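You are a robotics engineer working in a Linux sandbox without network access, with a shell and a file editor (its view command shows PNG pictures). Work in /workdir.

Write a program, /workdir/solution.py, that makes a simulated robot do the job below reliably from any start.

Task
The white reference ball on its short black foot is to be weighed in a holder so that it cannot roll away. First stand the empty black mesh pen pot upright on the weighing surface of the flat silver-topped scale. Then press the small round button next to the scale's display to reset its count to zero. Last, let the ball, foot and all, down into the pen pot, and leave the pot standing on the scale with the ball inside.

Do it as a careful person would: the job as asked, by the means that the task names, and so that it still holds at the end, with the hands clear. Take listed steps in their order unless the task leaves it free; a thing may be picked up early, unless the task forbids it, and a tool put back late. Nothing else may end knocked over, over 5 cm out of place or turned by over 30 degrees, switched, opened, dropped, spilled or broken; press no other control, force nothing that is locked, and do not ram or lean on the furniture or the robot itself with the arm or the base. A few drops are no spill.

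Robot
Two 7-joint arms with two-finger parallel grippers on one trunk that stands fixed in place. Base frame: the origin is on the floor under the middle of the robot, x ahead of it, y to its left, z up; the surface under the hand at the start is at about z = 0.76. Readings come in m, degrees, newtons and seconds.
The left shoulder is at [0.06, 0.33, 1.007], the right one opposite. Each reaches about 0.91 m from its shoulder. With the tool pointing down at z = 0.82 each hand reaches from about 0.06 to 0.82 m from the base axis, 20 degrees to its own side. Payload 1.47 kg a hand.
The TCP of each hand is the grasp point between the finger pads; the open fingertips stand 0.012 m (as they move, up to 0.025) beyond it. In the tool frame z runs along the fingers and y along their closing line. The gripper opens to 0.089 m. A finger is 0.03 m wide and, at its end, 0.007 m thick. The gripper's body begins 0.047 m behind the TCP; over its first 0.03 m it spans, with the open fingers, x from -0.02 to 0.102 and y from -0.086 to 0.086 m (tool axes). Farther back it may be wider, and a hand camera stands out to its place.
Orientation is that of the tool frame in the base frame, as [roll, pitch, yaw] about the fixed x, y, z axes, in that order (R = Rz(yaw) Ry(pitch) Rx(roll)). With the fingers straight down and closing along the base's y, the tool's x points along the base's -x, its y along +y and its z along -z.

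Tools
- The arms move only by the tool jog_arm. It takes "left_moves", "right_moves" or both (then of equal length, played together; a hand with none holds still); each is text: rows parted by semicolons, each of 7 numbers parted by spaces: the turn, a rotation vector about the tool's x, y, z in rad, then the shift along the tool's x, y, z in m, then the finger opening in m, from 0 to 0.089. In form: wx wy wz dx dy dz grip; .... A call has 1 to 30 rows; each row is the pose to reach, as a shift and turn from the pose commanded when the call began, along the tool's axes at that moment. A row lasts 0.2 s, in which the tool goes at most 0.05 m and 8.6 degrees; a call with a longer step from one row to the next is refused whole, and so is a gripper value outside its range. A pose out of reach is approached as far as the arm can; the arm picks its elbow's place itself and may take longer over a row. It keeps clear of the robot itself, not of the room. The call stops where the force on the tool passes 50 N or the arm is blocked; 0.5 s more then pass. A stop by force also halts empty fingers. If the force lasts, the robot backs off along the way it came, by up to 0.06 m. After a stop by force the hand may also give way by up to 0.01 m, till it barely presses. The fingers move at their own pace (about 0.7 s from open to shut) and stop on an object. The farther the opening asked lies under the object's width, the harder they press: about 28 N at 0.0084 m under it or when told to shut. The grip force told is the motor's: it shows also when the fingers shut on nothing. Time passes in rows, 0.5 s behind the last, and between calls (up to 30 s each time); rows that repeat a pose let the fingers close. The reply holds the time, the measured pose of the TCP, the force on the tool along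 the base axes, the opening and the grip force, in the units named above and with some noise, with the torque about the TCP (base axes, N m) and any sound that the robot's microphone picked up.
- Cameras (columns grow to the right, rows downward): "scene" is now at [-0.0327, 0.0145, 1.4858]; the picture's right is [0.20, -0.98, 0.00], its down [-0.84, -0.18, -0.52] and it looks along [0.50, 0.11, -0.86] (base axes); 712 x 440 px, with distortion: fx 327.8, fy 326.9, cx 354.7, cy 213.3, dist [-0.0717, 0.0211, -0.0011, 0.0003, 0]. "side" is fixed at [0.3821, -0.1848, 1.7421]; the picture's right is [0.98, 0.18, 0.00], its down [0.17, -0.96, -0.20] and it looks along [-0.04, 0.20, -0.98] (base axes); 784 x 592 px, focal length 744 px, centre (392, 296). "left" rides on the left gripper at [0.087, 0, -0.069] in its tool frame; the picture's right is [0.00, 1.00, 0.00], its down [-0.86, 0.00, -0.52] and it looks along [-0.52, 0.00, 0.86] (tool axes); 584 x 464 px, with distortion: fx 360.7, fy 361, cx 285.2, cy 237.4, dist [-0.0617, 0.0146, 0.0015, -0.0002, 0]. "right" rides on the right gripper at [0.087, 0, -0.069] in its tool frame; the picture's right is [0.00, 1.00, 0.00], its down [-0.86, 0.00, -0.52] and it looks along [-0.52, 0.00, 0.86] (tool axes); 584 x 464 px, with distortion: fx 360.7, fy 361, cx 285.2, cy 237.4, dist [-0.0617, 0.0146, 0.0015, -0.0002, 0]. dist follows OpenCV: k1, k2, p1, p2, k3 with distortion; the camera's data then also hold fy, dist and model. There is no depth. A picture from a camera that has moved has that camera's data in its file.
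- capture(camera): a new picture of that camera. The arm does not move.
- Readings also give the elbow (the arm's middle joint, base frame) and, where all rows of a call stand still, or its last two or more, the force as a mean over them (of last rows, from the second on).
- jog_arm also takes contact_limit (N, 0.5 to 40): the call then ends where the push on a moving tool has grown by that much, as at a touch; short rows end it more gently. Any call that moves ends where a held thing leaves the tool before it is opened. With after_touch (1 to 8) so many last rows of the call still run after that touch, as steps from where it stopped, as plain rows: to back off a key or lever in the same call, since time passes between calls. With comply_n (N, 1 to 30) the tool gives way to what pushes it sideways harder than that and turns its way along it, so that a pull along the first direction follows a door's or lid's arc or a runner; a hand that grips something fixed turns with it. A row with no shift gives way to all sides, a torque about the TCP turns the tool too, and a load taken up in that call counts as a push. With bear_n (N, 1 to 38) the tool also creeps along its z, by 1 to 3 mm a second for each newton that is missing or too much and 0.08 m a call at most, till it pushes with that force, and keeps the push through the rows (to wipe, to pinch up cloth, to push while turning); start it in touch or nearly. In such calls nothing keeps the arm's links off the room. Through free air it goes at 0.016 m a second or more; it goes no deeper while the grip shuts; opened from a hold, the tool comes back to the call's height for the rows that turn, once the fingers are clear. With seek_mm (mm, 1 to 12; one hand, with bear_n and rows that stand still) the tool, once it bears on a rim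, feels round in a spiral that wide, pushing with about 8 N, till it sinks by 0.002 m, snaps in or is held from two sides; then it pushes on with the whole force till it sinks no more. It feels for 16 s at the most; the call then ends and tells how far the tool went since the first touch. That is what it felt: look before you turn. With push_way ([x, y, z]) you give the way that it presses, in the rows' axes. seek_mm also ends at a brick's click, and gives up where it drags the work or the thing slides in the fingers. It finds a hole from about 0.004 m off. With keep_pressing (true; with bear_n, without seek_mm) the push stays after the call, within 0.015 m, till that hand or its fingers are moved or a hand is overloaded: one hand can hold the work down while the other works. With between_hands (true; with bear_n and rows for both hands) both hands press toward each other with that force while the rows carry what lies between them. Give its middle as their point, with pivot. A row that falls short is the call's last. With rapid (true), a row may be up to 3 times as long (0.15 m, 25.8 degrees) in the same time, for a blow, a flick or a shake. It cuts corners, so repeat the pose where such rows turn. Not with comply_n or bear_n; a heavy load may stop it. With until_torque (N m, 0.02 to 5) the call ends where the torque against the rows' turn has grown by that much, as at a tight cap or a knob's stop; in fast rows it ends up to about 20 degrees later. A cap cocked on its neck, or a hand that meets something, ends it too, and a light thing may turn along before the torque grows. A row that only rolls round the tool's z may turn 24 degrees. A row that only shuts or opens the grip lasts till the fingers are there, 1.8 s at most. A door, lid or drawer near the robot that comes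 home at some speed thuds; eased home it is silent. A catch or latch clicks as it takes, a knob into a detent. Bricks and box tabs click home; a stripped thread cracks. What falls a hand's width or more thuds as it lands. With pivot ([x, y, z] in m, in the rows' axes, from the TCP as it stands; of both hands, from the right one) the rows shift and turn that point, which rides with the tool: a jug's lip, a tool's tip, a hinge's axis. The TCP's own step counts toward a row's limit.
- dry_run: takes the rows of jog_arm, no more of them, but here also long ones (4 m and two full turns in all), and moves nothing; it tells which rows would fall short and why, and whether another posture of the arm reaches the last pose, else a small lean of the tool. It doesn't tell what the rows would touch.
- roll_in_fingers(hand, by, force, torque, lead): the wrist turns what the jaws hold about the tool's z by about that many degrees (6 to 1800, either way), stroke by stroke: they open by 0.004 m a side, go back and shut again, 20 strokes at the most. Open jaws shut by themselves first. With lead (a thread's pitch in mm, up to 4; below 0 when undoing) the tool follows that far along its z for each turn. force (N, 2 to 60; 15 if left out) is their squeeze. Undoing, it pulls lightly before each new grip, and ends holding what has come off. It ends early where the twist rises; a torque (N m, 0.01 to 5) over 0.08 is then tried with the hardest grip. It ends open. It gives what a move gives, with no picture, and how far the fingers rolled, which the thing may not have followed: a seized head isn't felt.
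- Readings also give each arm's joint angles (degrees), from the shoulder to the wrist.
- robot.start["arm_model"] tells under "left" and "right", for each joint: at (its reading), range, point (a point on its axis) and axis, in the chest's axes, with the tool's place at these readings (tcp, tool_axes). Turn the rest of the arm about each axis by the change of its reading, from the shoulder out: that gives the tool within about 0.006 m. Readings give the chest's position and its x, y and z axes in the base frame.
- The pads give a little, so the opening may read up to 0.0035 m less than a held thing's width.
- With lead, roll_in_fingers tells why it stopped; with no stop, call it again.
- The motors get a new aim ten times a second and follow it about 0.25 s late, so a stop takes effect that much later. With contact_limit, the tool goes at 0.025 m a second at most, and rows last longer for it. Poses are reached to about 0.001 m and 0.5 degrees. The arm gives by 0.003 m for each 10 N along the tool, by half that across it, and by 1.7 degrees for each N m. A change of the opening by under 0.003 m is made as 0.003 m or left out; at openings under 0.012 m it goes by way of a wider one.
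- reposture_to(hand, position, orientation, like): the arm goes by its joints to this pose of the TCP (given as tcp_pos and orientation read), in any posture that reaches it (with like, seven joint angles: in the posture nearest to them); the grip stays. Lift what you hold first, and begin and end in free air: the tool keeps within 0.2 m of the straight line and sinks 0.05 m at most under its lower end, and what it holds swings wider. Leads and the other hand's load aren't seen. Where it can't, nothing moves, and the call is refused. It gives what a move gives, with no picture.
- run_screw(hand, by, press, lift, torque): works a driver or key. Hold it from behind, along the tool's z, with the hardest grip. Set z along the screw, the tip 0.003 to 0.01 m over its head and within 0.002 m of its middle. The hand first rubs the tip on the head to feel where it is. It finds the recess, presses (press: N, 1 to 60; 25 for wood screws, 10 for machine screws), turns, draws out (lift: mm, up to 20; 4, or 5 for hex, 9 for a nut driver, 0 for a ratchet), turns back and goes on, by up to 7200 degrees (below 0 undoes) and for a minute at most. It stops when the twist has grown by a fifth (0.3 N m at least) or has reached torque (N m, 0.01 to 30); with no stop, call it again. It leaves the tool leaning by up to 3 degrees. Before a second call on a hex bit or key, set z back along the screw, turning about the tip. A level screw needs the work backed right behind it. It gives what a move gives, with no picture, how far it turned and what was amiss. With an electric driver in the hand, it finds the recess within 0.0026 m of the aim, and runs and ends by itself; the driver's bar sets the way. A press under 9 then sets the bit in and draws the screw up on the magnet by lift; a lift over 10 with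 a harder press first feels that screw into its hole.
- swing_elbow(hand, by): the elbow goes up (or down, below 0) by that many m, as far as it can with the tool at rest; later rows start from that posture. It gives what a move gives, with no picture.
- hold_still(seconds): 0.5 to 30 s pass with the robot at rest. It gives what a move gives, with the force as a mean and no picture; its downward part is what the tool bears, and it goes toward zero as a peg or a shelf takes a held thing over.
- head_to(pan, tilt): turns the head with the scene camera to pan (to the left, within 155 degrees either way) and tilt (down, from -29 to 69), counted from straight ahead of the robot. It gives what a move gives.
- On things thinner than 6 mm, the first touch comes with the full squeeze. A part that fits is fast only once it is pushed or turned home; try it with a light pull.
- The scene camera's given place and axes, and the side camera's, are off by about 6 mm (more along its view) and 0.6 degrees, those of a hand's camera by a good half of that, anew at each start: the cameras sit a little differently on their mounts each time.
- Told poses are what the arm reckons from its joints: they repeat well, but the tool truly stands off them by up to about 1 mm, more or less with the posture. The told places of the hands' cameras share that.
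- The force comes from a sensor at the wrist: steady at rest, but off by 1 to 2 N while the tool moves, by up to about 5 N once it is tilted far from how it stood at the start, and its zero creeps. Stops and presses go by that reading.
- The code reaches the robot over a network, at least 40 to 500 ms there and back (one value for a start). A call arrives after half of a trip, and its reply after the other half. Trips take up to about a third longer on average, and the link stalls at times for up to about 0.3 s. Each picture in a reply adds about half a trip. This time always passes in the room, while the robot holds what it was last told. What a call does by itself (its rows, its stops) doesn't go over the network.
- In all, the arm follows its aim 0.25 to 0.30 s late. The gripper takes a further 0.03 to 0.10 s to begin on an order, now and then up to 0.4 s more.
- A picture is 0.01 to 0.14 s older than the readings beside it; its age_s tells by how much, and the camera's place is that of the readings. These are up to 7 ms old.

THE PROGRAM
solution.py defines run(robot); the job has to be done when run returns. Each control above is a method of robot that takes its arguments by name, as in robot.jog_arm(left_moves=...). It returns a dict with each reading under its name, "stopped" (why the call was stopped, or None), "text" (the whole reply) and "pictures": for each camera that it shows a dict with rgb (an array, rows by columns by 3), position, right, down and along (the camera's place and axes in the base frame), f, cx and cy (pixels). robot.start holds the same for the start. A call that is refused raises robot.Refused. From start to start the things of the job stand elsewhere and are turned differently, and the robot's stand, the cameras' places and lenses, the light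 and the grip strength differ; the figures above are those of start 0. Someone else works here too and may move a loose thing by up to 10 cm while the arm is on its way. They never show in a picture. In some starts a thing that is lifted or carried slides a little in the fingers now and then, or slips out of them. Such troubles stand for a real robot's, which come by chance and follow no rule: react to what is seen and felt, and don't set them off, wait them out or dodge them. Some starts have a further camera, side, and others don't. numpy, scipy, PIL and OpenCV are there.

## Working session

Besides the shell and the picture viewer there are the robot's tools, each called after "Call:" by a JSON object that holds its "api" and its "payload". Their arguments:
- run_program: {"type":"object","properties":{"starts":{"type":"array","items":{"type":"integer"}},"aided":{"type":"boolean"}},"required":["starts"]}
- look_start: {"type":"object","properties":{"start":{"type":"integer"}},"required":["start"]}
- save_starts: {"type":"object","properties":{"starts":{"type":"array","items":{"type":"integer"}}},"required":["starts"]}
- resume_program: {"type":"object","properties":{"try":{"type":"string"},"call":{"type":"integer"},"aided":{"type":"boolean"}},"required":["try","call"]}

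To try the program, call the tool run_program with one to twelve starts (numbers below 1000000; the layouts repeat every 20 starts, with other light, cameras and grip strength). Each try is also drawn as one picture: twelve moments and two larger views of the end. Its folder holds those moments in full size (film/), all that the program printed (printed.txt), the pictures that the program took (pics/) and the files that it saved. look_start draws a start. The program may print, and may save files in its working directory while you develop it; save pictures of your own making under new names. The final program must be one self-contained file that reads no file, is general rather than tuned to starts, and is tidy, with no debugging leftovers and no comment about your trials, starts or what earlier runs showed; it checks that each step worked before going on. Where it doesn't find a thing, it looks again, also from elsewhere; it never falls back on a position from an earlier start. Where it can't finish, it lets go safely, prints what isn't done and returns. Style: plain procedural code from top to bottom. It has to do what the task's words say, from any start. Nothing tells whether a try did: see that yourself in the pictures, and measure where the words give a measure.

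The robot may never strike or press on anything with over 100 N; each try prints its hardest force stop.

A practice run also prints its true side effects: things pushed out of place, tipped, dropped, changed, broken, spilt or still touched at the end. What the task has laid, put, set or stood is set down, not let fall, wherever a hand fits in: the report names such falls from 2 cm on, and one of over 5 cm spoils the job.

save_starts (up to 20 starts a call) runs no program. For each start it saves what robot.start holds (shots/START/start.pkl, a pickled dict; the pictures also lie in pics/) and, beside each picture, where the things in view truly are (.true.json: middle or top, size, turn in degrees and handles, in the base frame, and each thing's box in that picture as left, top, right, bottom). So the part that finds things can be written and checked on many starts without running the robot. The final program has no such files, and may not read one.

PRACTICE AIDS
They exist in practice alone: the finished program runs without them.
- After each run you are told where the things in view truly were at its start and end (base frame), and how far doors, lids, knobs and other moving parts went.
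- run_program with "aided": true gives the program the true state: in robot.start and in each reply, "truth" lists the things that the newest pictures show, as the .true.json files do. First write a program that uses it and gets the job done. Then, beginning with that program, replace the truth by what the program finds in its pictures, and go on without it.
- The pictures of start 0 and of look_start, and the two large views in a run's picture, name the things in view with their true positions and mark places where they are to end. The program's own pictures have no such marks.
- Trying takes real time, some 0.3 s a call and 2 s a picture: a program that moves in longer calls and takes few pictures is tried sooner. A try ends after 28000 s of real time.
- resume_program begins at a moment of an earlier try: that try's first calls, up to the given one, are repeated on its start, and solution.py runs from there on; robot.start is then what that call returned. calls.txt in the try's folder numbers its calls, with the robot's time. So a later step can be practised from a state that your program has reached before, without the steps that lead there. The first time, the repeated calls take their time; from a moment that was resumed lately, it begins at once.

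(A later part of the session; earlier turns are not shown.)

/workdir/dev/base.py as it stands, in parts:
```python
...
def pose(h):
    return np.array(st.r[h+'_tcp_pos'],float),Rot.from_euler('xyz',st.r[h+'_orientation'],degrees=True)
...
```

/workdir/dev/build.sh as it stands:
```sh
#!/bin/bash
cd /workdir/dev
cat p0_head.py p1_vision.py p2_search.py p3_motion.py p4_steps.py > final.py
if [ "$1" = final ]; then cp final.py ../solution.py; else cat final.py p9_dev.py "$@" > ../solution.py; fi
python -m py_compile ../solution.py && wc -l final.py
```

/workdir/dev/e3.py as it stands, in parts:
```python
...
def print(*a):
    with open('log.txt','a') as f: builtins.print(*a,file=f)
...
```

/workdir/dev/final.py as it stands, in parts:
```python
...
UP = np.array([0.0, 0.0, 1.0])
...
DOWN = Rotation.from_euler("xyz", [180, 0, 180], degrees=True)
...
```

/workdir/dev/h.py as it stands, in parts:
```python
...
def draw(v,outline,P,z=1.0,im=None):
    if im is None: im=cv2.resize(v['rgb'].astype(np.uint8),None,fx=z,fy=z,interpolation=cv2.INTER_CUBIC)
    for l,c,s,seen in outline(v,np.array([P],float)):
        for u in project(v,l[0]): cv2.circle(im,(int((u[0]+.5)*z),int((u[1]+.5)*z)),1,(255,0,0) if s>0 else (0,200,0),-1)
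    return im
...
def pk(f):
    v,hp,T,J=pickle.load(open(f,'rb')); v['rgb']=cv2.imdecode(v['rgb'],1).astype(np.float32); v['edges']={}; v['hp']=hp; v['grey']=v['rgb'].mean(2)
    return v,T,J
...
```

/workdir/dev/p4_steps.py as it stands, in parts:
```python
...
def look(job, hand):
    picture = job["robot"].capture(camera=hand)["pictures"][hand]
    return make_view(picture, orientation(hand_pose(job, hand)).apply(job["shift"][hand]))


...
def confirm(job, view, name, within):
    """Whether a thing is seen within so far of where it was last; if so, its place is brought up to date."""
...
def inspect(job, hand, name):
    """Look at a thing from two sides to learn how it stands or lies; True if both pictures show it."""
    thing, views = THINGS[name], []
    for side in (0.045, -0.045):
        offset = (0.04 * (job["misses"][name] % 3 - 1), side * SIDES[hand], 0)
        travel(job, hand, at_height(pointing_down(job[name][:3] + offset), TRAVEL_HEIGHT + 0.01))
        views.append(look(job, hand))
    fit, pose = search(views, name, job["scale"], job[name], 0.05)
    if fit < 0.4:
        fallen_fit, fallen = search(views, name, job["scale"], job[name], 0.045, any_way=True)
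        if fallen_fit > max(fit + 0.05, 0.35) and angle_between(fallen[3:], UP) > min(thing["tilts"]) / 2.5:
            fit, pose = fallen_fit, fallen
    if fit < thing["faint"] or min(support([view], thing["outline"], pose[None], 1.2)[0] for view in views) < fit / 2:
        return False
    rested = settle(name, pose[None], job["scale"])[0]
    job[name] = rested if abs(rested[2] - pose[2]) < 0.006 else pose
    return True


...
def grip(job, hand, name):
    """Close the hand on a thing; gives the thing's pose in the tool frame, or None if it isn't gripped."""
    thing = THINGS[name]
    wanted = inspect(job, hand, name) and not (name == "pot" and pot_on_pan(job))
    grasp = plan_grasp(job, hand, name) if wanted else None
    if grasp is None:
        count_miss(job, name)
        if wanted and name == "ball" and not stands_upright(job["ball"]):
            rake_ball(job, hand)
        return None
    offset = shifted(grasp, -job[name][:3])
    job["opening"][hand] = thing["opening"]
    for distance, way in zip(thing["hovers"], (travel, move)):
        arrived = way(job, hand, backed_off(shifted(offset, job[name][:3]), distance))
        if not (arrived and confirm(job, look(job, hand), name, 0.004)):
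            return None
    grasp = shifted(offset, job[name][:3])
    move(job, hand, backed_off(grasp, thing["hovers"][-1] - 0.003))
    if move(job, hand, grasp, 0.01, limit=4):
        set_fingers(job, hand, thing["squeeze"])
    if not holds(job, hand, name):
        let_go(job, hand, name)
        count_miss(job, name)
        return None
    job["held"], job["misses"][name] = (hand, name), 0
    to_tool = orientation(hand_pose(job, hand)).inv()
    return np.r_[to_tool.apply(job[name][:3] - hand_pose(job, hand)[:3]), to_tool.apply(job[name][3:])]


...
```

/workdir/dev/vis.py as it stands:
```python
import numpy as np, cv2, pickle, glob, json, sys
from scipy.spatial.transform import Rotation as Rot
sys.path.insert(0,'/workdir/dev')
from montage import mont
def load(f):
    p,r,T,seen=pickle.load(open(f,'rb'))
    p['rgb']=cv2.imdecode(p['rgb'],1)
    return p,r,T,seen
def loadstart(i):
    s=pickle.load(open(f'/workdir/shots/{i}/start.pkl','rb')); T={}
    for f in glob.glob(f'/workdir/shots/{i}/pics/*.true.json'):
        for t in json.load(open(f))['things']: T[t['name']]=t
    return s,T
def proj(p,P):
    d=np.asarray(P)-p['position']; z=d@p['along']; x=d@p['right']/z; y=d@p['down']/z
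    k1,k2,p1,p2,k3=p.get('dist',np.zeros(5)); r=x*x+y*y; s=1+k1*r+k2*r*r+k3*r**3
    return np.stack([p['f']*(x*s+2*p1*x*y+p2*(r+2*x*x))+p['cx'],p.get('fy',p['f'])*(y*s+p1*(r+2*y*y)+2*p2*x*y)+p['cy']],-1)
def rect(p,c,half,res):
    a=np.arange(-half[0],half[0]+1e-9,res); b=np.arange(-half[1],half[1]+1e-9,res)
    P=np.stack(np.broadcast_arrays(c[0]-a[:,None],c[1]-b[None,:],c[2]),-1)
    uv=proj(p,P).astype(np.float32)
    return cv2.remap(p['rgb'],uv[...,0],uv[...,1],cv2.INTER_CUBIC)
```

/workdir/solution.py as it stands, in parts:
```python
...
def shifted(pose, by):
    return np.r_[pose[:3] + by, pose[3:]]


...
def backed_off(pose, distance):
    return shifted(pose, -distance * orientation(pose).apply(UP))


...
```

```bash
cd /workdir; head -30 runs/020_start64/log.txt | cut -c1-200; cat dev/p9_dev.py; grep -h "camera_shift" runs/0{18,19,20}_start*/log.txt | cut -c1-120 | head -70
```

```text
   1.7 move l [0.3592 0.2202 1.0998] [-0.  0. -0.] miss [-0.8  0.2 -0.2] lim None F [-0.2, 0.3, 0.0] w 0.0887 j [  37  -31  -12  123   -6   88 -153] 
   2.7 move r [ 0.3604 -0.2196  1.1001] [-0.  0. -0.] miss [0.4 0.4 0.1] lim None F [0.2, -0.1, 0.1] w 0.0887 j [  76  -41  -36  122  -23   94 -134] 
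   4.4 REPOSTURE right [75.6, -41.3, -35.9, 121.7, -22.9, 93.5, -134.3] [31.3, -30.5, -7.8, 123.0, -4.1, 87.3, -155.4] None
   5.4 fingers left 0.089 0.0887 0.1
   5.4 <<< camera_shift (np.float64(0.7152953851709845), array([0.0032, 0.002 , 0.0033]))
   7.3 fingers right 0.089 0.0887 0.0
   7.3 <<< camera_shift (np.float64(0.7761560937409344), array([-0.0021, -0.0001,  0.0015]))
   7.3 look 1 survey left
   7.3 look 2 survey right
   7.3   search scale 1 (0.24, 0.55) False fit 0.58 [0.5189 0.0023 0.778  1.     0.0054 0.    ] err [-1.1  2.3 -0. ] tilt 90/0 3.5s
   7.3   search scale 1 (0.24, 0.55) False fit 0.67 [0.5211 0.0031 0.778  1.     0.0022 0.    ] err [ 1.1  3.1 -0. ] tilt 90/0 2.8s
   7.3   search scale 2 0.008 False fit 0.58 [0.5204 0.0035 0.778  1.     0.0076 0.    ] err [ 0.4  3.5 -0. ] tilt 90/0 0.5s
   7.3   search pot 1 (0.24, 0.55) False fit 0.02 [ 0.6835 -0.0279  0.76    0.      0.      1.    ] err [266.5 317.1  -0. ] tilt 0/0 5.0s
   7.3   search pot 1 (0.24, 0.55) False fit 0.49 [ 0.4168 -0.3418  0.76    0.      0.      1.    ] err [-0.2  3.2 -0. ] tilt 0/0 6.7s
   7.3 >>> stand_pot
  19.0 move r [ 0.3755 -0.387   0.9596] [0. 0. 0.] miss [-1.3 -0.2 -0.4] lim None F [-0.1, -0.1, 0.1] w 0.0887 j [  29  -36  -34  144  -21   68 -172] 
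  19.0 look 3 inspect right
  20.3 move r [ 0.3775 -0.2967  0.9592] [-0.  0. -0.] miss [ 0.7  0.1 -0.8] lim None F [0.0, 0.1, 0.0] w 0.0887 j [  35  -33  -26  145  -15   66 -160] 
  20.3 look 4 inspect right
  20.3   search pot 2 0.05 False fit 0.51 [ 0.4171 -0.3433  0.76    0.      0.      1.    ] err [ 0.1  1.7 -0. ] tilt 0/0 1.0s
  20.3 <<< inspect True
  20.3 <<< plan_grasp [ 0.4171 -0.3433  0.828   0.     -0.     -0.    ]
  22.7 move r [ 0.4174 -0.3438  0.9507] [ 0. -0. -0.] miss [ 0.3 -0.5  0.7] lim None F [0.1, -0.1, -0.1] w 0.0887 j [  35  -25  -34  140  -15   62 -169] 
  23.6 move r [ 0.417  -0.3432  0.9184] [ 0. -0. -0.] miss [-0.1  0.1  0.4] lim None F [-0.2, -0.1, 0.4] w 0.0887 j [  35  -23  -35  144  -16   56 -169] 
  23.6 look 5 grip right
  23.6   confirm pot fit 0.49 moved [-0.5 -0.2] err [-0.4  1.5 -0. ] tilt 0/0
  24.7 move r [ 0.4169 -0.3433  0.8877] [-0.  0. -0.] miss [ 0.3  0.2 -0.3] lim None F [0.1, 0.1, 0.1] w 0.0887 j [  35  -19  -37  146  -15   50 -170] 
  24.7 look 6 grip right
  24.7   confirm pot fit 0.45 moved [0.5 0.4] err [ 0.1  1.9 -0. ] tilt 0/0
  25.7 move r [ 0.4164 -0.3434  0.8853] [ 0. -0.  0.] miss [-0.7 -0.3  0.3] lim None F [0.0, 0.0, 0.0] w 0.0887 j [  35  -19  -37  147  -15   49 -171] 


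# ================= development wrapper
import pickle, time, inspect as _inspect
np.set_printoptions(precision=4, suppress=True, linewidth=250)
_T = {}; _N = [0]; _JOB = [None]
_NAMES = {"pot": "pen pot", "ball": "reference sphere", "scale": "bench scale"}
def _log(*a):
    with open("log.txt", "a") as f: print("%6.1f" % (_JOB[0]["reading"]["clock"] if _JOB[0] else 0), *a, file=f)
def _truth(r):
    t = r.get("truth")
    if not t: return
    for x in (t["things"] if isinstance(t, dict) else t):
        k = x["name"]
        if k in _T and k in _NAMES.values() and (np.linalg.norm(np.array(x["centre"]) - _T[k]["centre"]) > 0.0015 or x.get("tilt") != _T[k].get("tilt")):
            _log("   TRUTH", k, x["centre"], "tilt", x.get("tilt"))
        _T[k] = x
def _err(name, pose):
    if pose is None or _NAMES[name] not in _T: return ""
    c = pose[:3] + unit(pose[3:]) * {"pot": 0.049, "ball": -0.015, "scale": 0}[name] - UP * 0.009 * (name == "scale")
    return "err %s tilt %.0f/%s" % (((c - _T[_NAMES[name]]["centre"]) * 1000).round(1), angle_between(pose[3:], UP), _T[_NAMES[name]].get("tilt"))
_look, _move, _search, _refine, _set = look, move, search, refine, set_fingers
def look(job, hand):
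    r = job["robot"].capture(camera=hand); p = r["pictures"][hand]; _truth(r); _N[0] += 1
    v = make_view(p, orientation(hand_pose(job, hand)).apply(job["shift"][hand]))
    q = dict(v); q["rgb"] = cv2.imencode(".jpg", p["rgb"], [1, 98])[1]
    who = _inspect.stack()[1].function.strip("<>")
    pickle.dump((q, hand_pose(job, hand), dict(_T), {k: job[k] for k in _NAMES}), open("%02d_%s_%s.pk" % (_N[0], who, hand), "wb"))
    _log("look", _N[0], who, hand)
    return v
def move(job, hand, goal, step=0.04, limit=None):
    _JOB[0] = job
    ok = _move(job, hand, goal, step, limit); r = job["reading"]; p = hand_pose(job, hand)
    _log("move", hand[0], p[:3], np.degrees(p[3:]).round(), "miss", ((p - goal)[:3] * 1000).round(1), "lim", limit, "F", r[hand + "_contact_force"], "w", r[hand + "_grip_width"], "j", np.round(r[hand + "_joint angles"]).astype(int), "" if ok else "FALSE " + (r["stopped"] or "")[:90])
    return ok
def set_fingers(job, hand, opening):
    w = _set(job, hand, opening); _log("fingers", hand, round(opening, 4), w, job["reading"][hand + "_gripper_force"]); return w
def search(views, name, scale, middle, reach, any_way=False):
    t = time.time(); fit, pose = _search(views, name, scale, middle, reach, any_way)
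    _log("  search", name, len(views), reach, any_way, "fit %.2f" % fit, pose, _err(name, pose), "%.1fs" % (time.time() - t))
    return fit, pose
def refine(views, outline, pose, spread, blurs=(3.0, 1.2)):
    fit, new = _refine(views, outline, pose, spread, blurs)
    who = _inspect.stack()[1].function
    if who == "confirm":
        name = outline.__name__.split("_")[-2]
        _log("  confirm", name, "fit %.2f" % fit, "moved", ((new - pose)[:2] * 1000).round(1), _err(name, new))
    return fit, new
def _wrap(name):
    f = globals()[name]
    def g(*a, **k):
        if name in ("stand_pot", "zero_scale", "lower_ball", "set_down"): _log(">>>", name)
        r = f(*a, **k)
        if name not in ("stand_pot", "zero_scale", "lower_ball", "set_down"): _log("<<<", name, r)
        return r
    globals()[name] = g
for _n in "stand_pot zero_scale lower_ball set_down camera_shift inspect depth_in_hand plan_grasp display_shows_zero ball_in_pot grip rake_ball".split(): _wrap(_n)
_kp = keep_posture
def keep_posture(job, hand):
    a = job["reading"][hand + "_joint angles"]; _kp(job, hand); b = job["reading"][hand + "_joint angles"]
    if a != b: _log("REPOSTURE", hand, a, b, job["reading"]["stopped"])
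_do = do_job
def do_job(job):
    try: _do(job)
    finally: _log("END", [l for l in job["reading"]["text"].split("\n") if "so far" in l])
   3.3 <<< camera_shift (np.float64(0.7694056352928007), array([ 0.0005, -0.0008,  0.0029]))
   4.9 <<< camera_shift (np.float64(0.7526392566019365), array([-0.0012, -0.0025, -0.0033]))
   4.1 <<< camera_shift (np.float64(0.7480386065448108), array([ 0.0031, -0.0008,  0.0058]))
   6.8 <<< camera_shift (np.float64(0.7589816460362416), array([ 0.0008, -0.0004,  0.0026]))
   4.7 <<< camera_shift (np.float64(0.7535691590749899), array([-0.0022,  0.0007,  0.0015]))
   7.2 <<< camera_shift (np.float64(0.7722590641526075), array([-0.0012, -0.0013,  0.0021]))
   3.7 <<< camera_shift (np.float64(0.6947398672109344), array([ 0.0002,  0.0023, -0.0028]))
   5.9 <<< camera_shift (np.float64(0.7618051165302021), array([-0.0021,  0.0008, -0.0009]))
   4.1 <<< camera_shift (np.float64(0.68897266320529), array([-0.0027,  0.0012, -0.0027]))
   6.3 <<< camera_shift (np.float64(0.760174497746891), array([-0.0029, -0.0003,  0.001 ]))
   3.8 <<< camera_shift (np.float64(0.7368940149035953), array([-0.0004,  0.0013,  0.0011]))
   5.3 <<< camera_shift (np.float64(0.742059695639139), array([-0.0057,  0.0005,  0.0034]))
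   4.2 <<< camera_shift (np.float64(0.6795789309443314), array([0.0008, 0.0034, 0.0001]))
   6.4 <<< camera_shift (np.float64(0.7676242443375001), array([ 0.0016,  0.0011, -0.0081]))
   4.5 <<< camera_shift (np.float64(0.7031015793627062), array([0.0003, 0.0011, 0.0057]))
   7.0 <<< camera_shift (np.float64(0.7449350221312482), array([0.0001, 0.0015, 0.0036]))
   4.0 <<< camera_shift (np.float64(0.760261658656158), array([-0.0019,  0.0008,  0.0035]))
   6.2 <<< camera_shift (np.float64(0.7482209940307724), array([ 0.0001,  0.0009, -0.0052]))
   4.6 <<< camera_shift (np.float64(0.6760916537914693), array([0.0014, 0.0002, 0.0051]))
   6.3 <<< camera_shift (np.float64(0.7258570901572309), array([-0.0048, -0.0008,  0.0017]))
   4.2 <<< camera_shift (np.float64(0.7390427732942807), array([ 0.0014, -0.0046, -0.0033]))
   6.2 <<< camera_shift (np.float64(0.7548758556068298), array([-0.0039, -0.0048,  0.0009]))
   3.6 <<< camera_shift (np.float64(0.7148853774130005), array([-0.0039,  0.0009,  0.0013]))
   5.4 <<< camera_shift (np.float64(0.7069285109389445), array([ 0.0002, -0.0011,  0.0013]))
   3.7 <<< camera_shift (np.float64(0.7829414387587367), array([ 0.001 , -0.    , -0.0034]))
   5.6 <<< camera_shift (np.float64(0.7643342889422234), array([-0.0007, -0.0043, -0.0054]))
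  11.9 <<< camera_shift (np.float64(0.7091888513359943), array([-0.0033, -0.001 ,  0.0025]))
  13.7 <<< camera_shift (np.float64(0.6921337496161527), array([-0.0005, -0.0039,  0.0046]))
   3.2 <<< camera_shift (np.float64(0.7315653761369303), array([ 0.0014, -0.0012, -0.0049]))
   4.9 <<< camera_shift (np.float64(0.7197622293955898), array([0.001 , 0.0015, 0.0054]))
   3.5 <<< camera_shift (np.float64(0.7618347105147254), array([-0.0015, -0.0009,  0.0008]))
   5.0 <<< camera_shift (np.float64(0.7494879502539031), array([0.0046, 0.0021, 0.0028]))
  12.9 <<< camera_shift (np.float64(0.7557814496268482), array([0.0017, 0.0026, 0.0004]))
  15.6 <<< camera_shift (np.float64(0.7291237515316403), array([-0.0016, -0.0009,  0.0067]))
   4.0 <<< camera_shift (np.float64(0.7151235008956697), array([ 0.0009,  0.0018, -0.0028]))
   6.0 <<< camera_shift (np.float64(0.741085685078838), array([-0.0003,  0.0031, -0.0015]))
   4.2 <<< camera_shift (np.float64(0.7365475815766372), array([ 0.003 , -0.0034,  0.0004]))
   6.5 <<< camera_shift (np.float64(0.721936228947682), array([ 0.0016,  0.0007, -0.0019]))
  12.7 <<< camera_shift (np.float64(0.7403741565621574), array([-0.0013, -0.0009, -0.0005]))
  14.7 <<< camera_shift (np.float64(0.7905647731277579), array([ 0.0036, -0.0008, -0.005 ]))
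   7.2 <<< camera_shift (np.float64(0.6767477528195919), array([0.0022, 0.0024, 0.0045]))
   9.8 <<< camera_shift (np.float64(0.7316885107183537), array([ 0.0046, -0.0041,  0.0027]))
   5.8 <<< camera_shift (np.float64(0.7439864474257742), array([-0.0017,  0.0015, -0.0001]))
   8.4 <<< camera_shift (np.float64(0.7053100654626633), array([-0.0057,  0.0018,  0.0074]))
   5.3 <<< camera_shift (np.float64(0.7455491737939712), array([ 0.0021, -0.0008,  0.0041]))
   7.2 <<< camera_shift (np.float64(0.718804379926468), array([-0.0041, -0.0016,  0.0054]))
   5.2 <<< camera_shift (np.float64(0.7060604979916657), array([-0.0043,  0.0042,  0.0076]))
   7.1 <<< camera_shift (np.float64(0.7665437243694647), array([-0.0005,  0.0005, -0.0011]))
   7.0 <<< camera_shift (np.float64(0.7362364905777387), array([-0.0002, -0.0022,  0.002 ]))
   9.6 <<< camera_shift (np.float64(0.7761032234303787), array([-0.0028,  0.0005,  0.0017]))
   5.3 <<< camera_shift (np.float64(0.7208197249821491), array([-0.0001, -0.    , -0.0024]))
   7.2 <<< camera_shift (np.float64(0.7431350860997132), array([-0.0027,  0.0011,  0.0033]))
   5.4 <<< camera_shift (np.float64(0.7152953851709845), array([0.0032, 0.002 , 0.0033]))
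   7.3 <<< camera_shift (np.float64(0.7761560937409344), array([-0.0021, -0.0001,  0.0015]))
   5.8 <<< camera_shift (np.float64(0.7320302858081211), array([ 0.0034,  0.0006, -0.0003]))
   8.2 <<< camera_shift (np.float64(0.7802960184015816), array([ 0.0017,  0.0014, -0.0032]))
```

```bash
cd /workdir; ls runs/020_start64 | head -100; ls runs/020_start64/pics | head -8; cat dev/h.py
```

```text
01_survey_left.pk
02_survey_right.pk
03_inspect_right.pk
04_inspect_right.pk
05_grip_right.pk
06_grip_right.pk
07_depth_in_hand_right.pk
08_depth_in_hand_right.pk
09_stand_pot_left.pk
10_stand_pot_left.pk
11_survey_left.pk
12_survey_right.pk
13_zero_scale_right.pk
14_sees_zero_left.pk
15_survey_left.pk
16_survey_right.pk
17_inspect_left.pk
18_inspect_left.pk
19_grip_left.pk
20_grip_left.pk
21_depth_in_hand_left.pk
22_survey_left.pk
23_survey_right.pk
24_inspect_left.pk
25_inspect_left.pk
26_grip_left.pk
27_grip_left.pk
28_depth_in_hand_left.pk
29_survey_left.pk
30_survey_right.pk
31_inspect_left.pk
32_inspect_left.pk
33_grip_left.pk
34_grip_left.pk
35_survey_left.pk
36_survey_right.pk
37_inspect_left.pk
38_inspect_left.pk
39_grip_left.pk
40_survey_left.pk
41_survey_right.pk
42_inspect_left.pk
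43_inspect_left.pk
44_grip_left.pk
45_survey_left.pk
46_survey_right.pk
47_inspect_left.pk
48_inspect_left.pk
49_grip_left.pk
50_grip_left.pk
51_survey_left.pk
52_survey_right.pk
53_inspect_left.pk
54_inspect_left.pk
55_grip_left.pk
56_survey_left.pk
57_survey_right.pk
58_inspect_left.pk
59_inspect_left.pk
60_grip_left.pk
61_grip_left.pk
62_depth_in_hand_left.pk
63_survey_left.pk
64_survey_right.pk
65_inspect_left.pk
66_inspect_left.pk
67_grip_left.pk
68_grip_left.pk
69_depth_in_hand_left.pk
70_depth_in_hand_left.pk
71_lower_ball_left.pk
72_survey_left.pk
73_survey_right.pk
74_ball_in_pot_left.pk
calls.txt
film
film.png
log.txt
pics
printed.txt
solution.py
000_left.json
000_left.png
000_right.json
000_right.png
000_scene.json
000_scene.png
000_side.json
000_side.png
import sys,os,glob,pickle,time; sys.path.insert(0,'/workdir/dev')
exec(open('/workdir/dev/p0_head.py').read()+open('/workdir/dev/p1_vision.py').read()+open('/workdir/dev/p2_search.py').read())
from vis import load,loadstart,mont
np.set_printoptions(precision=3,suppress=True,linewidth=200)
def rot(r,h): return Rotation.from_euler('xyz',r[h+'_orientation'],degrees=True)
def calib(d,h):
    f=f'{d}/cal2_{h}.npy'
    if not os.path.exists(f):
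        p,r,T,_=load(sorted(glob.glob(f'{d}/*survey_{h}.pkl'))[0]); s,x=camera_shift(p,np.array(r[h+'_tcp_pos']),rot(r,h),r[h+'_grip_width']); np.save(f,np.r_[x,s])
    return np.load(f)[:3]
def getview(f):
    p,r,T,seen=load(f); h=f[:-4].split('_')[-1]
    v=make_view(p,0 if h=='scene' else rot(r,h).apply(calib(os.path.dirname(f),h))); v['r']=r
    return v,T
def truepose(T,kind):
    if kind=='scale': t=T['bench scale']; return np.r_[t['centre'][:2],0.778,direction(90,t['yaw']+90)]
    if kind=='pot': t=T['pen pot']; return np.r_[np.array(t['centre'])-[0,0,0.049],0,0,1]
    t=T['reference sphere']; return np.r_[np.array(t['centre'])+[0,0,0.015],0,0,1]
OUT=dict(scale=scale_outline,pot=pot_outline,ball=ball_outline)
def draw(v,outline,P,z=1.0,im=None):
    if im is None: im=cv2.resize(v['rgb'].astype(np.uint8),None,fx=z,fy=z,interpolation=cv2.INTER_CUBIC)
    for l,c,s,seen in outline(v,np.array([P],float)):
        for u in project(v,l[0]): cv2.circle(im,(int((u[0]+.5)*z),int((u[1]+.5)*z)),1,(255,0,0) if s>0 else (0,200,0),-1)
    return im
DIRS=sorted(glob.glob('/workdir/runs/005_*'))+[f'/workdir/runs/004_start{i}' for i in(0,1,2,5)]
def pk(f):
    v,hp,T,J=pickle.load(open(f,'rb')); v['rgb']=cv2.imdecode(v['rgb'],1).astype(np.float32); v['edges']={}; v['hp']=hp; v['grey']=v['rgb'].mean(2)
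    return v,T,J
def crop(v,c,half=0.06,size=300):
    u=project(v,np.array(c,float)); r=half*v['focal'][0]/np.linalg.norm(c-v['eye'])
    M=np.array([[2*r/size,0,u[0]-r],[0,2*r/size,u[1]-r]])
    return cv2.warpAffine(v['rgb'].astype(np.uint8),M,(size,size),flags=cv2.INTER_CUBIC|cv2.WARP_INVERSE_MAP),M
def pks(pat='*',runs='00[78]_*'):
    return sorted(glob.glob(f'/workdir/runs/{runs}/*_{pat}.pk'),key=lambda f:(os.path.dirname(f),int(os.path.basename(f).split('_')[0])))
def short(f): return f.split('/')[-2][4:]+'/'+os.path.basename(f)[:-3]
```

```bash
cd /workdir; ls runs/020_start64/pics | sed -n 8,24p; cat > dev/c64.py <<'E'
import json
exec(open('/workdir/dev/h.py').read())
from PIL import Image
d='/workdir/runs/020_start64'
ims=[]
v,T,J=pk(d+'/01_survey_left.pk')
# calibration overlay: view already has shift applied -> fingers drawn with zero shift
hp=v['hp']
R=Rotation.from_rotvec(hp[3:]*(1,1,0))*Rotation.from_rotvec(hp[3:]*UP)*DOWN
w=dict(v); w['eye']=R.inv().apply(v['eye']-hp[:3]); w['axes']=R.inv().apply(v['axes']); w['opening']=0.0887
im=draw(w,finger_outline,np.zeros(3),2.0)
Image.fromarray(im).save('/workdir/tmp/cal64.png')
for n in ('33_grip_left','34_grip_left','39_grip_left','68_grip_left'):
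    v,T,J=pk(f'{d}/{n}.pk')
    ims.append(draw(v,ball_outline,J['ball'],1.0))
Image.fromarray(np.vstack([np.hstack(ims[:2]),np.hstack(ims[2:])])).save('/workdir/tmp/g64.png')
E
python dev/c64.py
```

```text
000_side.png
006_left.json
006_left.png
008_right.json
008_right.png
009_left.json
009_left.png
010_right.json
010_right.png
013_right.json
013_right.png
015_right.json
015_right.png
019_right.json
019_right.png
022_right.json
022_right.png
```

View /workdir/tmp/cal64.png

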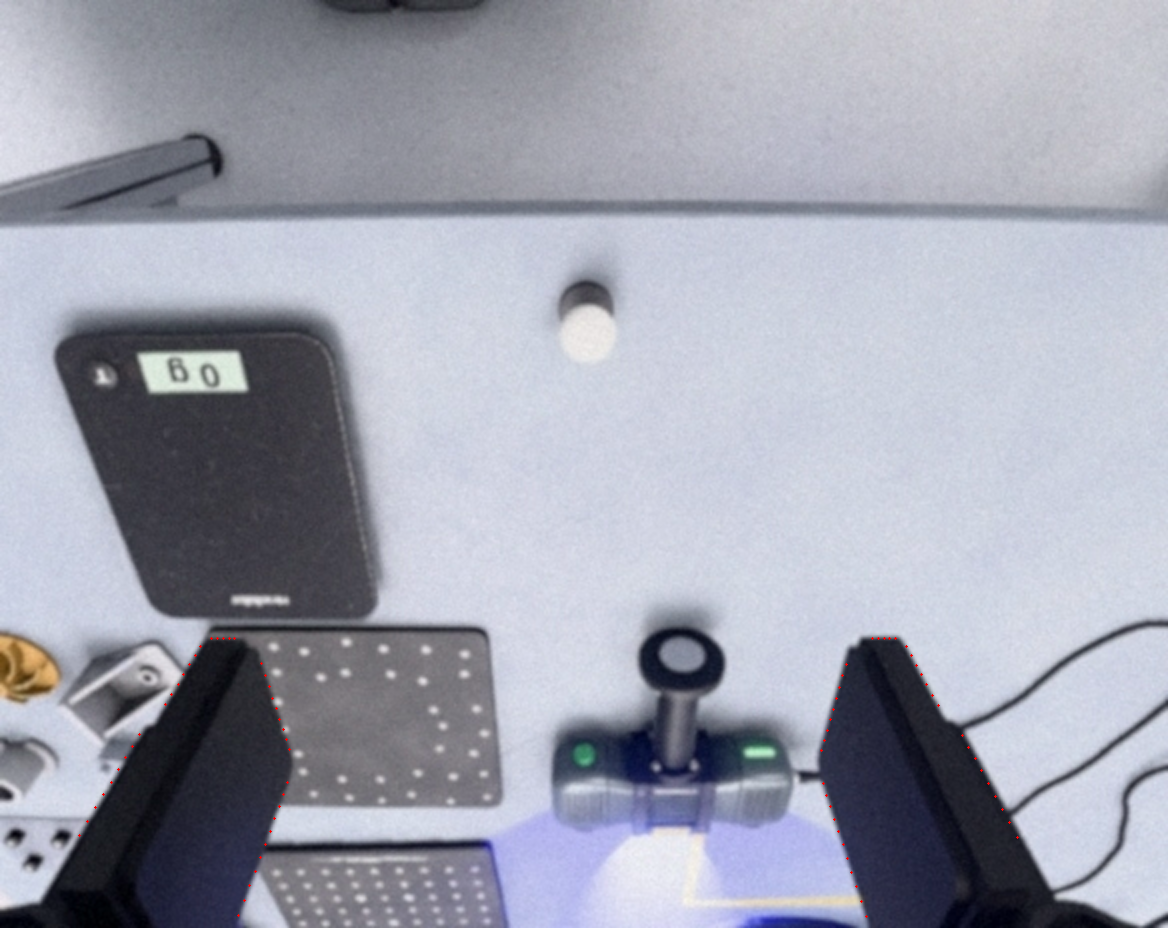

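View /workdir/tmp/g64.png

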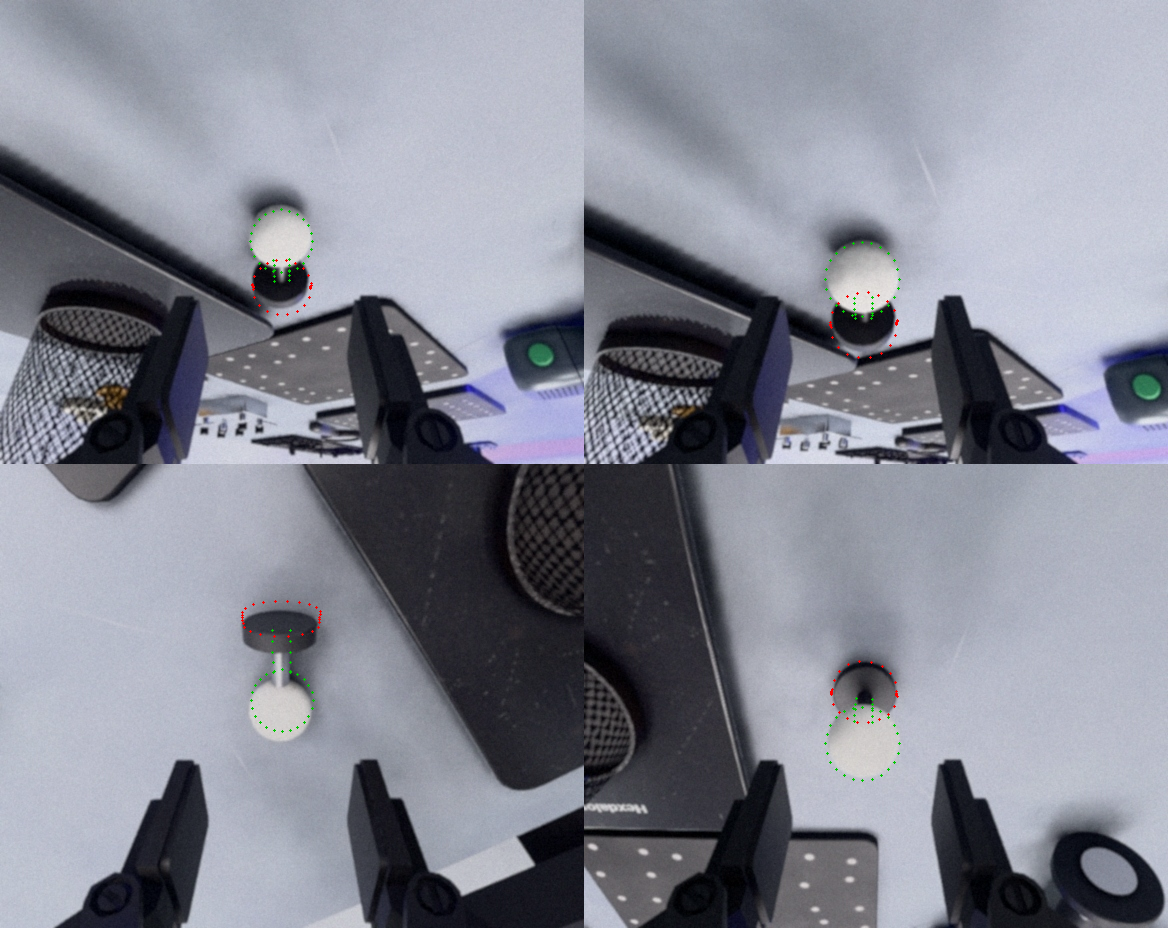

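```bash
cd /workdir/dev && python - <<'E'
import re
s=open('p4_steps.py').read()
a='''    for distance, way in zip(thing["hovers"], (travel, move)):
        arrived = way(job, hand, backed_off(shifted(offset, job[name][:3]), distance))
        if not (arrived and confirm(job, look(job, hand), name, 0.004)):
'''
b='''    for distance, way, within in zip(thing["hovers"], (travel, move), (0.007, 0.004)):
        arrived = way(job, hand, backed_off(shifted(offset, job[name][:3]), distance))
        if not (arrived and confirm(job, look(job, hand), name, within)):
'''
print(a in s)
s=s.replace(a,b)
a2='abs(rested[2] - pose[2]) < 0.006'
print(a2 in s)
s=s.replace(a2,'abs(rested[2] - pose[2]) < 0.008')
open('p4_steps.py','w').write(s)
E
./build.sh final; grep -n "0.008 else pose\|within)" ../solution.py; awk 'length>120' ../solution.py | wc -l; python -m pyflakes ../solution.py 2>&1 | head; grep -n "open(\|truth\|pickle\|print(" ../solution.py; md5sum ../solution.py
```

```text
True
True
894 final.py
645:def confirm(job, view, name, within):
674:    job[name] = rested if abs(rested[2] - pose[2]) < 0.008 else pose
745:        if not (arrived and confirm(job, look(job, hand), name, within)):
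0
python3.13: No module named pyflakes
886:        print("Done: the pot stands on the zeroed scale with the ball inside.")
890:        print(f"Not done: {', '.join(left_undone)} ({reason}).")
f0f6da54ac63abd32b528a4f83818bf2  ../solution.py
```

Call:
{"api": "run_program", "payload": {"starts": [100,101,102,103,104,105,106,107,108,109,110,111], "aided": false}}

```text
start 100: the program ran to its end; ended at 290 s after 180 calls; force stops 0; side effects: none; picture: runs/021_start100/film.png
truly, at the start (base frame, m): pen pot middle [0.507, -0.192, 0.809], turned -132.0 degrees; bench scale pan top [0.538, 0.0, 0.778], turned -90.0 degrees; bench scale tare button middle [0.434, -0.055, 0.779], slid to -0.0 (shut 0.0, open 0.002); reference sphere middle [0.382, 0.131, 0.789], turned -138.0 degrees; bench scale middle [0.52, 0.0, 0.769], turned -90.0 degrees
truly, at the end (base frame, m): pen pot middle [0.539, 0.003, 0.827], turned -135.0 degrees; bench scale pan top [0.538, 0.0, 0.778], turned -90.0 degrees; bench scale tare button middle [0.434, -0.055, 0.779], slid to -0.0 (shut 0.0, open 0.002); reference sphere middle [0.535, 0.0, 0.811], turned 35.0 degrees; bench scale middle [0.52, 0.0, 0.769], turned -90.0 degrees
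truly, parts that move: bench scale tare button slides from 0 (shut) to 2 (open) mm: -0 at the start, -0 to 1.5 on the way, -0 at the end; scan button slides from 0 (shut) to 3 (open) mm: -0 at the start, -0 to -0 on the way, -0 at the end
Done: the pot stands on the zeroed scale with the ball inside.

start 101: the program ran to its end; ended at 166 s after 98 calls; force stops 0; side effects: none; picture: runs/021_start101/film.png
truly, at the start (base frame, m): pen pot middle [0.493, -0.311, 0.809], turned 174.0 degrees; bench scale pan top [0.488, -0.05, 0.778], turned -90.0 degrees; bench scale tare button middle [0.384, -0.105, 0.779], slid to -0.0 (shut 0.0, open 0.002); reference sphere middle [0.462, 0.14, 0.789], turned -124.0 degrees; bench scale middle [0.47, -0.05, 0.769], turned -90.0 degrees
truly, at the end (base frame, m): pen pot middle [0.492, -0.051, 0.827], turned 174.0 degrees; bench scale pan top [0.488, -0.05, 0.778], turned -90.0 degrees; bench scale tare button middle [0.384, -0.105, 0.779], slid to -0.0 (shut 0.0, open 0.002); reference sphere middle [0.493, -0.049, 0.811], turned -129.0 degrees; bench scale middle [0.47, -0.05, 0.769], turned -90.0 degrees; cast bracket middle [0.65, -0.175, 0.785], turned -70.0 degrees; broken bronze impeller middle [0.645, -0.28, 0.774], turned -90.0 degrees
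truly, parts that move: bench scale tare button slides from 0 (shut) to 2 (open) mm: -0 at the start, -0 to 1.5 on the way, -0 at the end; scan button slides from 0 (shut) to 3 (open) mm: -0 at the start, -0 to -0 on the way, -0 at the end
Done: the pot stands on the zeroed scale with the ball inside.

start 102: the program ran to its end; ended at 471 s after 259 calls; force stops 0; side effects: none; picture: runs/021_start102/film.png
truly, at the start (base frame, m): pen pot middle [0.404, -0.27, 0.809], turned -164.0 degrees; bench scale pan top [0.538, -0.05, 0.778], turned -90.0 degrees; bench scale tare button middle [0.434, -0.105, 0.779], slid to -0.0 (shut 0.0, open 0.002); reference sphere middle [0.608, 0.363, 0.789], turned 156.0 degrees; bench scale middle [0.52, -0.05, 0.769], turned -90.0 degrees; cast bracket middle [0.7, -0.175, 0.785], turned -70.0 degrees; broken bronze impeller middle [0.695, -0.28, 0.774], turned -90.0 degrees; nylon gear middle [0.7, -0.38, 0.773], turned -90.0 degrees
truly, at the end (base frame, m): pen pot middle [0.534, -0.05, 0.827], turned -164.0 degrees; bench scale pan top [0.538, -0.05, 0.778], turned -90.0 degrees; bench scale tare button middle [0.434, -0.105, 0.779], slid to -0.0 (shut 0.0, open 0.002); reference sphere middle [0.541, 0.098, 0.789], turned 154.0 degrees; bench scale middle [0.52, -0.05, 0.769], turned -90.0 degrees
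truly, parts that move: bench scale tare button slides from 0 (shut) to 2 (open) mm: -0 at the start, -0 to 1.5 on the way, -0 at the end; scan button slides from 0 (shut) to 3 (open) mm: -0 at the start, -0 to -0 on the way, -0 at the end
Not done: letting the ball into the pot (the ball is nowhere that a hand can take it).

start 103: the program ran to its end; ended at 423 s after 261 calls; force stops 0; side effects: none; picture: runs/021_start103/film.png
truly, at the start (base frame, m): pen pot middle [0.404, -0.389, 0.809], turned 132.0 degrees; bench scale pan top [0.538, -0.05, 0.778], turned -90.0 degrees; bench scale tare button middle [0.434, -0.105, 0.779], slid to -0.0 (shut 0.0, open 0.002); reference sphere middle [0.553, 0.321, 0.789], turned 37.0 degrees; bench scale middle [0.52, -0.05, 0.769], turned -90.0 degrees
truly, at the end (base frame, m): pen pot middle [0.536, -0.048, 0.827], turned 132.0 degrees; bench scale pan top [0.538, -0.05, 0.778], turned -90.0 degrees; bench scale tare button middle [0.434, -0.105, 0.779], slid to -0.0 (shut 0.0, open 0.002); reference sphere middle [0.644, 0.343, 0.789], turned 33.0 degrees; bench scale middle [0.52, -0.05, 0.769], turned -90.0 degrees
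truly, parts that move: bench scale tare button slides from 0 (shut) to 2 (open) mm: -0 at the start, -0 to 1.5 on the way, -0 at the end; scan button slides from 0 (shut) to 3 (open) mm: -0 at the start, -0 to -0 on the way, -0 at the end
Not done: letting the ball into the pot (the ball is nowhere that a hand can take it).

start 104: the program ran to its end; ended at 150 s after 94 calls; force stops 0; side effects: none; picture: runs/021_start104/film.png
truly, at the start (base frame, m): pen pot middle [0.417, -0.345, 0.809], turned 142.0 degrees; bench scale pan top [0.538, 0.0, 0.778], turned -90.0 degrees; bench scale tare button middle [0.434, -0.055, 0.779], slid to -0.0 (shut 0.0, open 0.002); reference sphere middle [0.403, 0.232, 0.789], turned -166.0 degrees
truly, at the end (base frame, m): pen pot middle [0.538, 0.001, 0.827], turned 143.0 degrees; bench scale pan top [0.538, 0.0, 0.778], turned -90.0 degrees; bench scale tare button middle [0.434, -0.055, 0.779], slid to -0.0 (shut 0.0, open 0.002); reference sphere middle [0.535, 0.003, 0.811], turned -169.0 degrees; bench scale middle [0.52, 0.0, 0.769], turned -90.0 degrees
truly, parts that move: bench scale tare button slides from 0 (shut) to 2 (open) mm: -0 at the start, -0 to 1.6 on the way, -0 at the end; scan button slides from 0 (shut) to 3 (open) mm: -0 at the start, -0 to -0 on the way, -0 at the end
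Done: the pot stands on the zeroed scale with the ball inside.

start 105: the program ran to its end; ended at 136 s after 82 calls; force stops 0; side effects: none; picture: runs/021_start105/film.png
truly, at the start (base frame, m): pen pot middle [0.461, -0.227, 0.809], turned -150.0 degrees; bench scale pan top [0.488, 0.05, 0.778], turned -90.0 degrees; bench scale tare button middle [0.384, -0.005, 0.779], slid to -0.0 (shut 0.0, open 0.002); reference sphere middle [0.336, 0.274, 0.789], turned 15.0 degrees; bench scale middle [0.47, 0.05, 0.769], turned -90.0 degrees
truly, at the end (base frame, m): pen pot middle [0.489, 0.05, 0.827], turned -150.0 degrees; bench scale pan top [0.488, 0.05, 0.778], turned -90.0 degrees; bench scale tare button middle [0.384, -0.005, 0.779], slid to -0.0 (shut 0.0, open 0.002); reference sphere middle [0.491, 0.049, 0.811], turned 5.0 degrees; bench scale middle [0.47, 0.05, 0.769], turned -90.0 degrees; broken bronze impeller middle [0.645, -0.18, 0.774], turned -90.0 degrees; nylon gear middle [0.65, -0.28, 0.773], turned -90.0 degrees
truly, parts that move: bench scale tare button slides from 0 (shut) to 2 (open) mm: -0 at the start, -0 to 1.4 on the way, -0 at the end; scan button slides from 0 (shut) to 3 (open) mm: -0 at the start, -0 to -0 on the way, -0 at the end
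Done: the pot stands on the zeroed scale with the ball inside.

start 106: the program ran to its end; ended at 140 s after 83 calls; force stops 0; side effects: none; picture: runs/021_start106/film.png
truly, at the start (base frame, m): pen pot middle [0.353, -0.245, 0.809], turned -139.0 degrees; bench scale pan top [0.488, -0.05, 0.778], turned -90.0 degrees; bench scale tare button middle [0.384, -0.105, 0.779], slid to -0.0 (shut 0.0, open 0.002); reference sphere middle [0.454, 0.208, 0.789], turned -112.0 degrees; bench scale middle [0.47, -0.05, 0.769], turned -90.0 degrees; broken bronze impeller middle [0.645, -0.28, 0.774], turned -90.0 degrees; cast bracket middle [0.65, -0.175, 0.785], turned -70.0 degrees
truly, at the end (base frame, m): pen pot middle [0.485, -0.05, 0.827], turned -139.0 degrees; bench scale pan top [0.488, -0.05, 0.778], turned -90.0 degrees; bench scale tare button middle [0.384, -0.105, 0.779], slid to -0.0 (shut 0.0, open 0.002); reference sphere middle [0.486, -0.049, 0.811], turned -110.0 degrees; bench scale middle [0.47, -0.05, 0.769], turned -90.0 degrees; cast bracket middle [0.65, -0.175, 0.785], turned -70.0 degrees; broken bronze impeller middle [0.645, -0.28, 0.774], turned -90.0 degrees
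truly, parts that move: bench scale tare button slides from 0 (shut) to 2 (open) mm: -0 at the start, -0 to 1.5 on the way, -0 at the end; scan button slides from 0 (shut) to 3 (open) mm: -0 at the start, -0 to -0 on the way, -0 at the end
Done: the pot stands on the zeroed scale with the ball inside.

start 107: the program ran to its end; ended at 198 s after 121 calls; force stops 0; side effects: none; picture: runs/021_start107/film.png
truly, at the start (base frame, m): pen pot middle [0.488, -0.149, 0.809], turned -144.0 degrees; bench scale pan top [0.588, 0.05, 0.778], turned -90.0 degrees; bench scale tare button middle [0.484, -0.005, 0.779], slid to -0.0 (shut 0.0, open 0.002); reference sphere middle [0.477, 0.276, 0.789], turned -114.0 degrees; bench scale middle [0.57, 0.05, 0.769], turned -90.0 degrees
truly, at the end (base frame, m): pen pot middle [0.588, 0.045, 0.827], turned -141.0 degrees; bench scale pan top [0.588, 0.05, 0.778], turned -90.0 degrees; bench scale tare button middle [0.484, -0.005, 0.779], slid to -0.0 (shut 0.0, open 0.002); reference sphere middle [0.589, 0.042, 0.811], turned -117.0 degrees; bench scale middle [0.57, 0.05, 0.769], turned -90.0 degrees
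truly, parts that move: bench scale tare button slides from 0 (shut) to 2 (open) mm: -0 at the start, -0 to 1.4 on the way, -0 at the end; scan button slides from 0 (shut) to 3 (open) mm: -0 at the start, -0 to -0 on the way, -0 at the end
Done: the pot stands on the zeroed scale with the ball inside.

start 108: the program ran to its end; ended at 445 s after 235 calls; force stops 0; side effects: none; picture: runs/021_start108/film.png
truly, at the start (base frame, m): pen pot middle [0.342, -0.381, 0.809], turned -133.0 degrees; bench scale pan top [0.488, -0.05, 0.778], turned -90.0 degrees; bench scale tare button middle [0.384, -0.105, 0.779], slid to -0.0 (shut 0.0, open 0.002); reference sphere middle [0.383, 0.102, 0.789], turned -61.0 degrees; bench scale middle [0.47, -0.05, 0.769], turned -90.0 degrees
truly, at the end (base frame, m): pen pot middle [0.487, -0.047, 0.827], turned -133.0 degrees; bench scale pan top [0.488, -0.05, 0.778], turned -90.0 degrees; bench scale tare button middle [0.384, -0.105, 0.779], slid to -0.0 (shut 0.0, open 0.002); reference sphere middle [0.382, 0.102, 0.789], turned -60.0 degrees; bench scale middle [0.47, -0.05, 0.769], turned -90.0 degrees; cast bracket middle [0.65, -0.175, 0.785], turned -70.0 degrees
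truly, parts that move: bench scale tare button slides from 0 (shut) to 2 (open) mm: -0 at the start, -0 to 1.5 on the way, -0 at the end; scan button slides from 0 (shut) to 3 (open) mm: -0 at the start, -0 to -0 on the way, -0 at the end
Not done: letting the ball into the pot (the ball is nowhere that a hand can take it).

start 109: the program ran to its end; ended at 132 s after 82 calls; force stops 0; side effects: none; picture: runs/021_start109/film.png
truly, at the start (base frame, m): pen pot middle [0.463, -0.272, 0.809], turned -91.0 degrees; bench scale pan top [0.488, 0.0, 0.778], turned -90.0 degrees; bench scale tare button middle [0.384, -0.055, 0.779], slid to -0.0 (shut 0.0, open 0.002); reference sphere middle [0.322, 0.168, 0.789], turned -100.0 degrees; bench scale middle [0.47, 0.0, 0.769], turned -90.0 degrees
truly, at the end (base frame, m): pen pot middle [0.488, -0.004, 0.827], turned -90.0 degrees; bench scale pan top [0.488, 0.0, 0.778], turned -90.0 degrees; bench scale tare button middle [0.384, -0.055, 0.779], slid to -0.0 (shut 0.0, open 0.002); reference sphere middle [0.487, -0.007, 0.811], turned -103.0 degrees; bench scale middle [0.47, 0.0, 0.769], turned -90.0 degrees; broken bronze impeller middle [0.645, -0.23, 0.774], turned -90.0 degrees; cast bracket middle [0.65, -0.125, 0.785], turned -70.0 degrees
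truly, parts that move: bench scale tare button slides from 0 (shut) to 2 (open) mm: -0 at the start, -0 to 1.5 on the way, -0 at the end; scan button slides from 0 (shut) to 3 (open) mm: -0 at the start, -0 to -0 on the way, -0 at the end
Done: the pot stands on the zeroed scale with the ball inside.

start 110: the program ran to its end; ended at 147 s after 96 calls; force stops 0; side effects: none; picture: runs/021_start110/film.png
truly, at the start (base frame, m): pen pot middle [0.602, -0.247, 0.809], turned -23.0 degrees; bench scale pan top [0.588, 0.0, 0.778], turned -90.0 degrees; bench scale tare button middle [0.484, -0.055, 0.779], slid to -0.0 (shut 0.0, open 0.002); reference sphere middle [0.615, 0.245, 0.789], turned -101.0 degrees; bench scale middle [0.57, 0.0, 0.769], turned -90.0 degrees
truly, at the end (base frame, m): pen pot middle [0.584, 0.004, 0.827], turned -18.0 degrees; bench scale pan top [0.588, 0.0, 0.778], turned -90.0 degrees; bench scale tare button middle [0.484, -0.055, 0.779], slid to -0.0 (shut 0.0, open 0.002); reference sphere middle [0.584, 0.006, 0.811], turned -98.0 degrees; bench scale middle [0.57, 0.0, 0.769], turned -90.0 degrees
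truly, parts that move: bench scale tare button slides from 0 (shut) to 2 (open) mm: -0 at the start, -0 to 1.5 on the way, -0 at the end; scan button slides from 0 (shut) to 3 (open) mm: -0 at the start, -0 to -0 on the way, -0 at the end
Done: the pot stands on the zeroed scale with the ball inside.

start 111: the program ran to its end; ended at 157 s after 96 calls; force stops 0; side effects: none; picture: runs/021_start111/film.png
truly, at the start (base frame, m): pen pot middle [0.434, -0.31, 0.809], turned -71.0 degrees; bench scale pan top [0.488, 0.0, 0.778], turned -90.0 degrees; bench scale tare button middle [0.384, -0.055, 0.779], slid to -0.0 (shut 0.0, open 0.002); reference sphere middle [0.362, 0.226, 0.789], turned -72.0 degrees; bench scale middle [0.47, 0.0, 0.769], turned -90.0 degrees
truly, at the end (base frame, m): pen pot middle [0.487, 0.002, 0.827], turned -71.0 degrees; bench scale pan top [0.488, 0.0, 0.778], turned -90.0 degrees; bench scale tare button middle [0.384, -0.055, 0.779], slid to -0.0 (shut 0.0, open 0.002); reference sphere middle [0.487, 0.005, 0.811], turned -74.0 degrees; bench scale middle [0.47, 0.0, 0.769], turned -90.0 degrees; broken bronze impeller middle [0.645, -0.23, 0.774], turned -90.0 degrees; cast bracket middle [0.65, -0.125, 0.785], turned -70.0 degrees
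truly, parts that move: bench scale tare button slides from 0 (shut) to 2 (open) mm: -0 at the start, -0 to 1.5 on the way, -0 at the end; scan button slides from 0 (shut) to 3 (open) mm: -0 at the start, -0 to -0 on the way, -0 at the end
Done: the pot stands on the zeroed scale with the ball inside.
```

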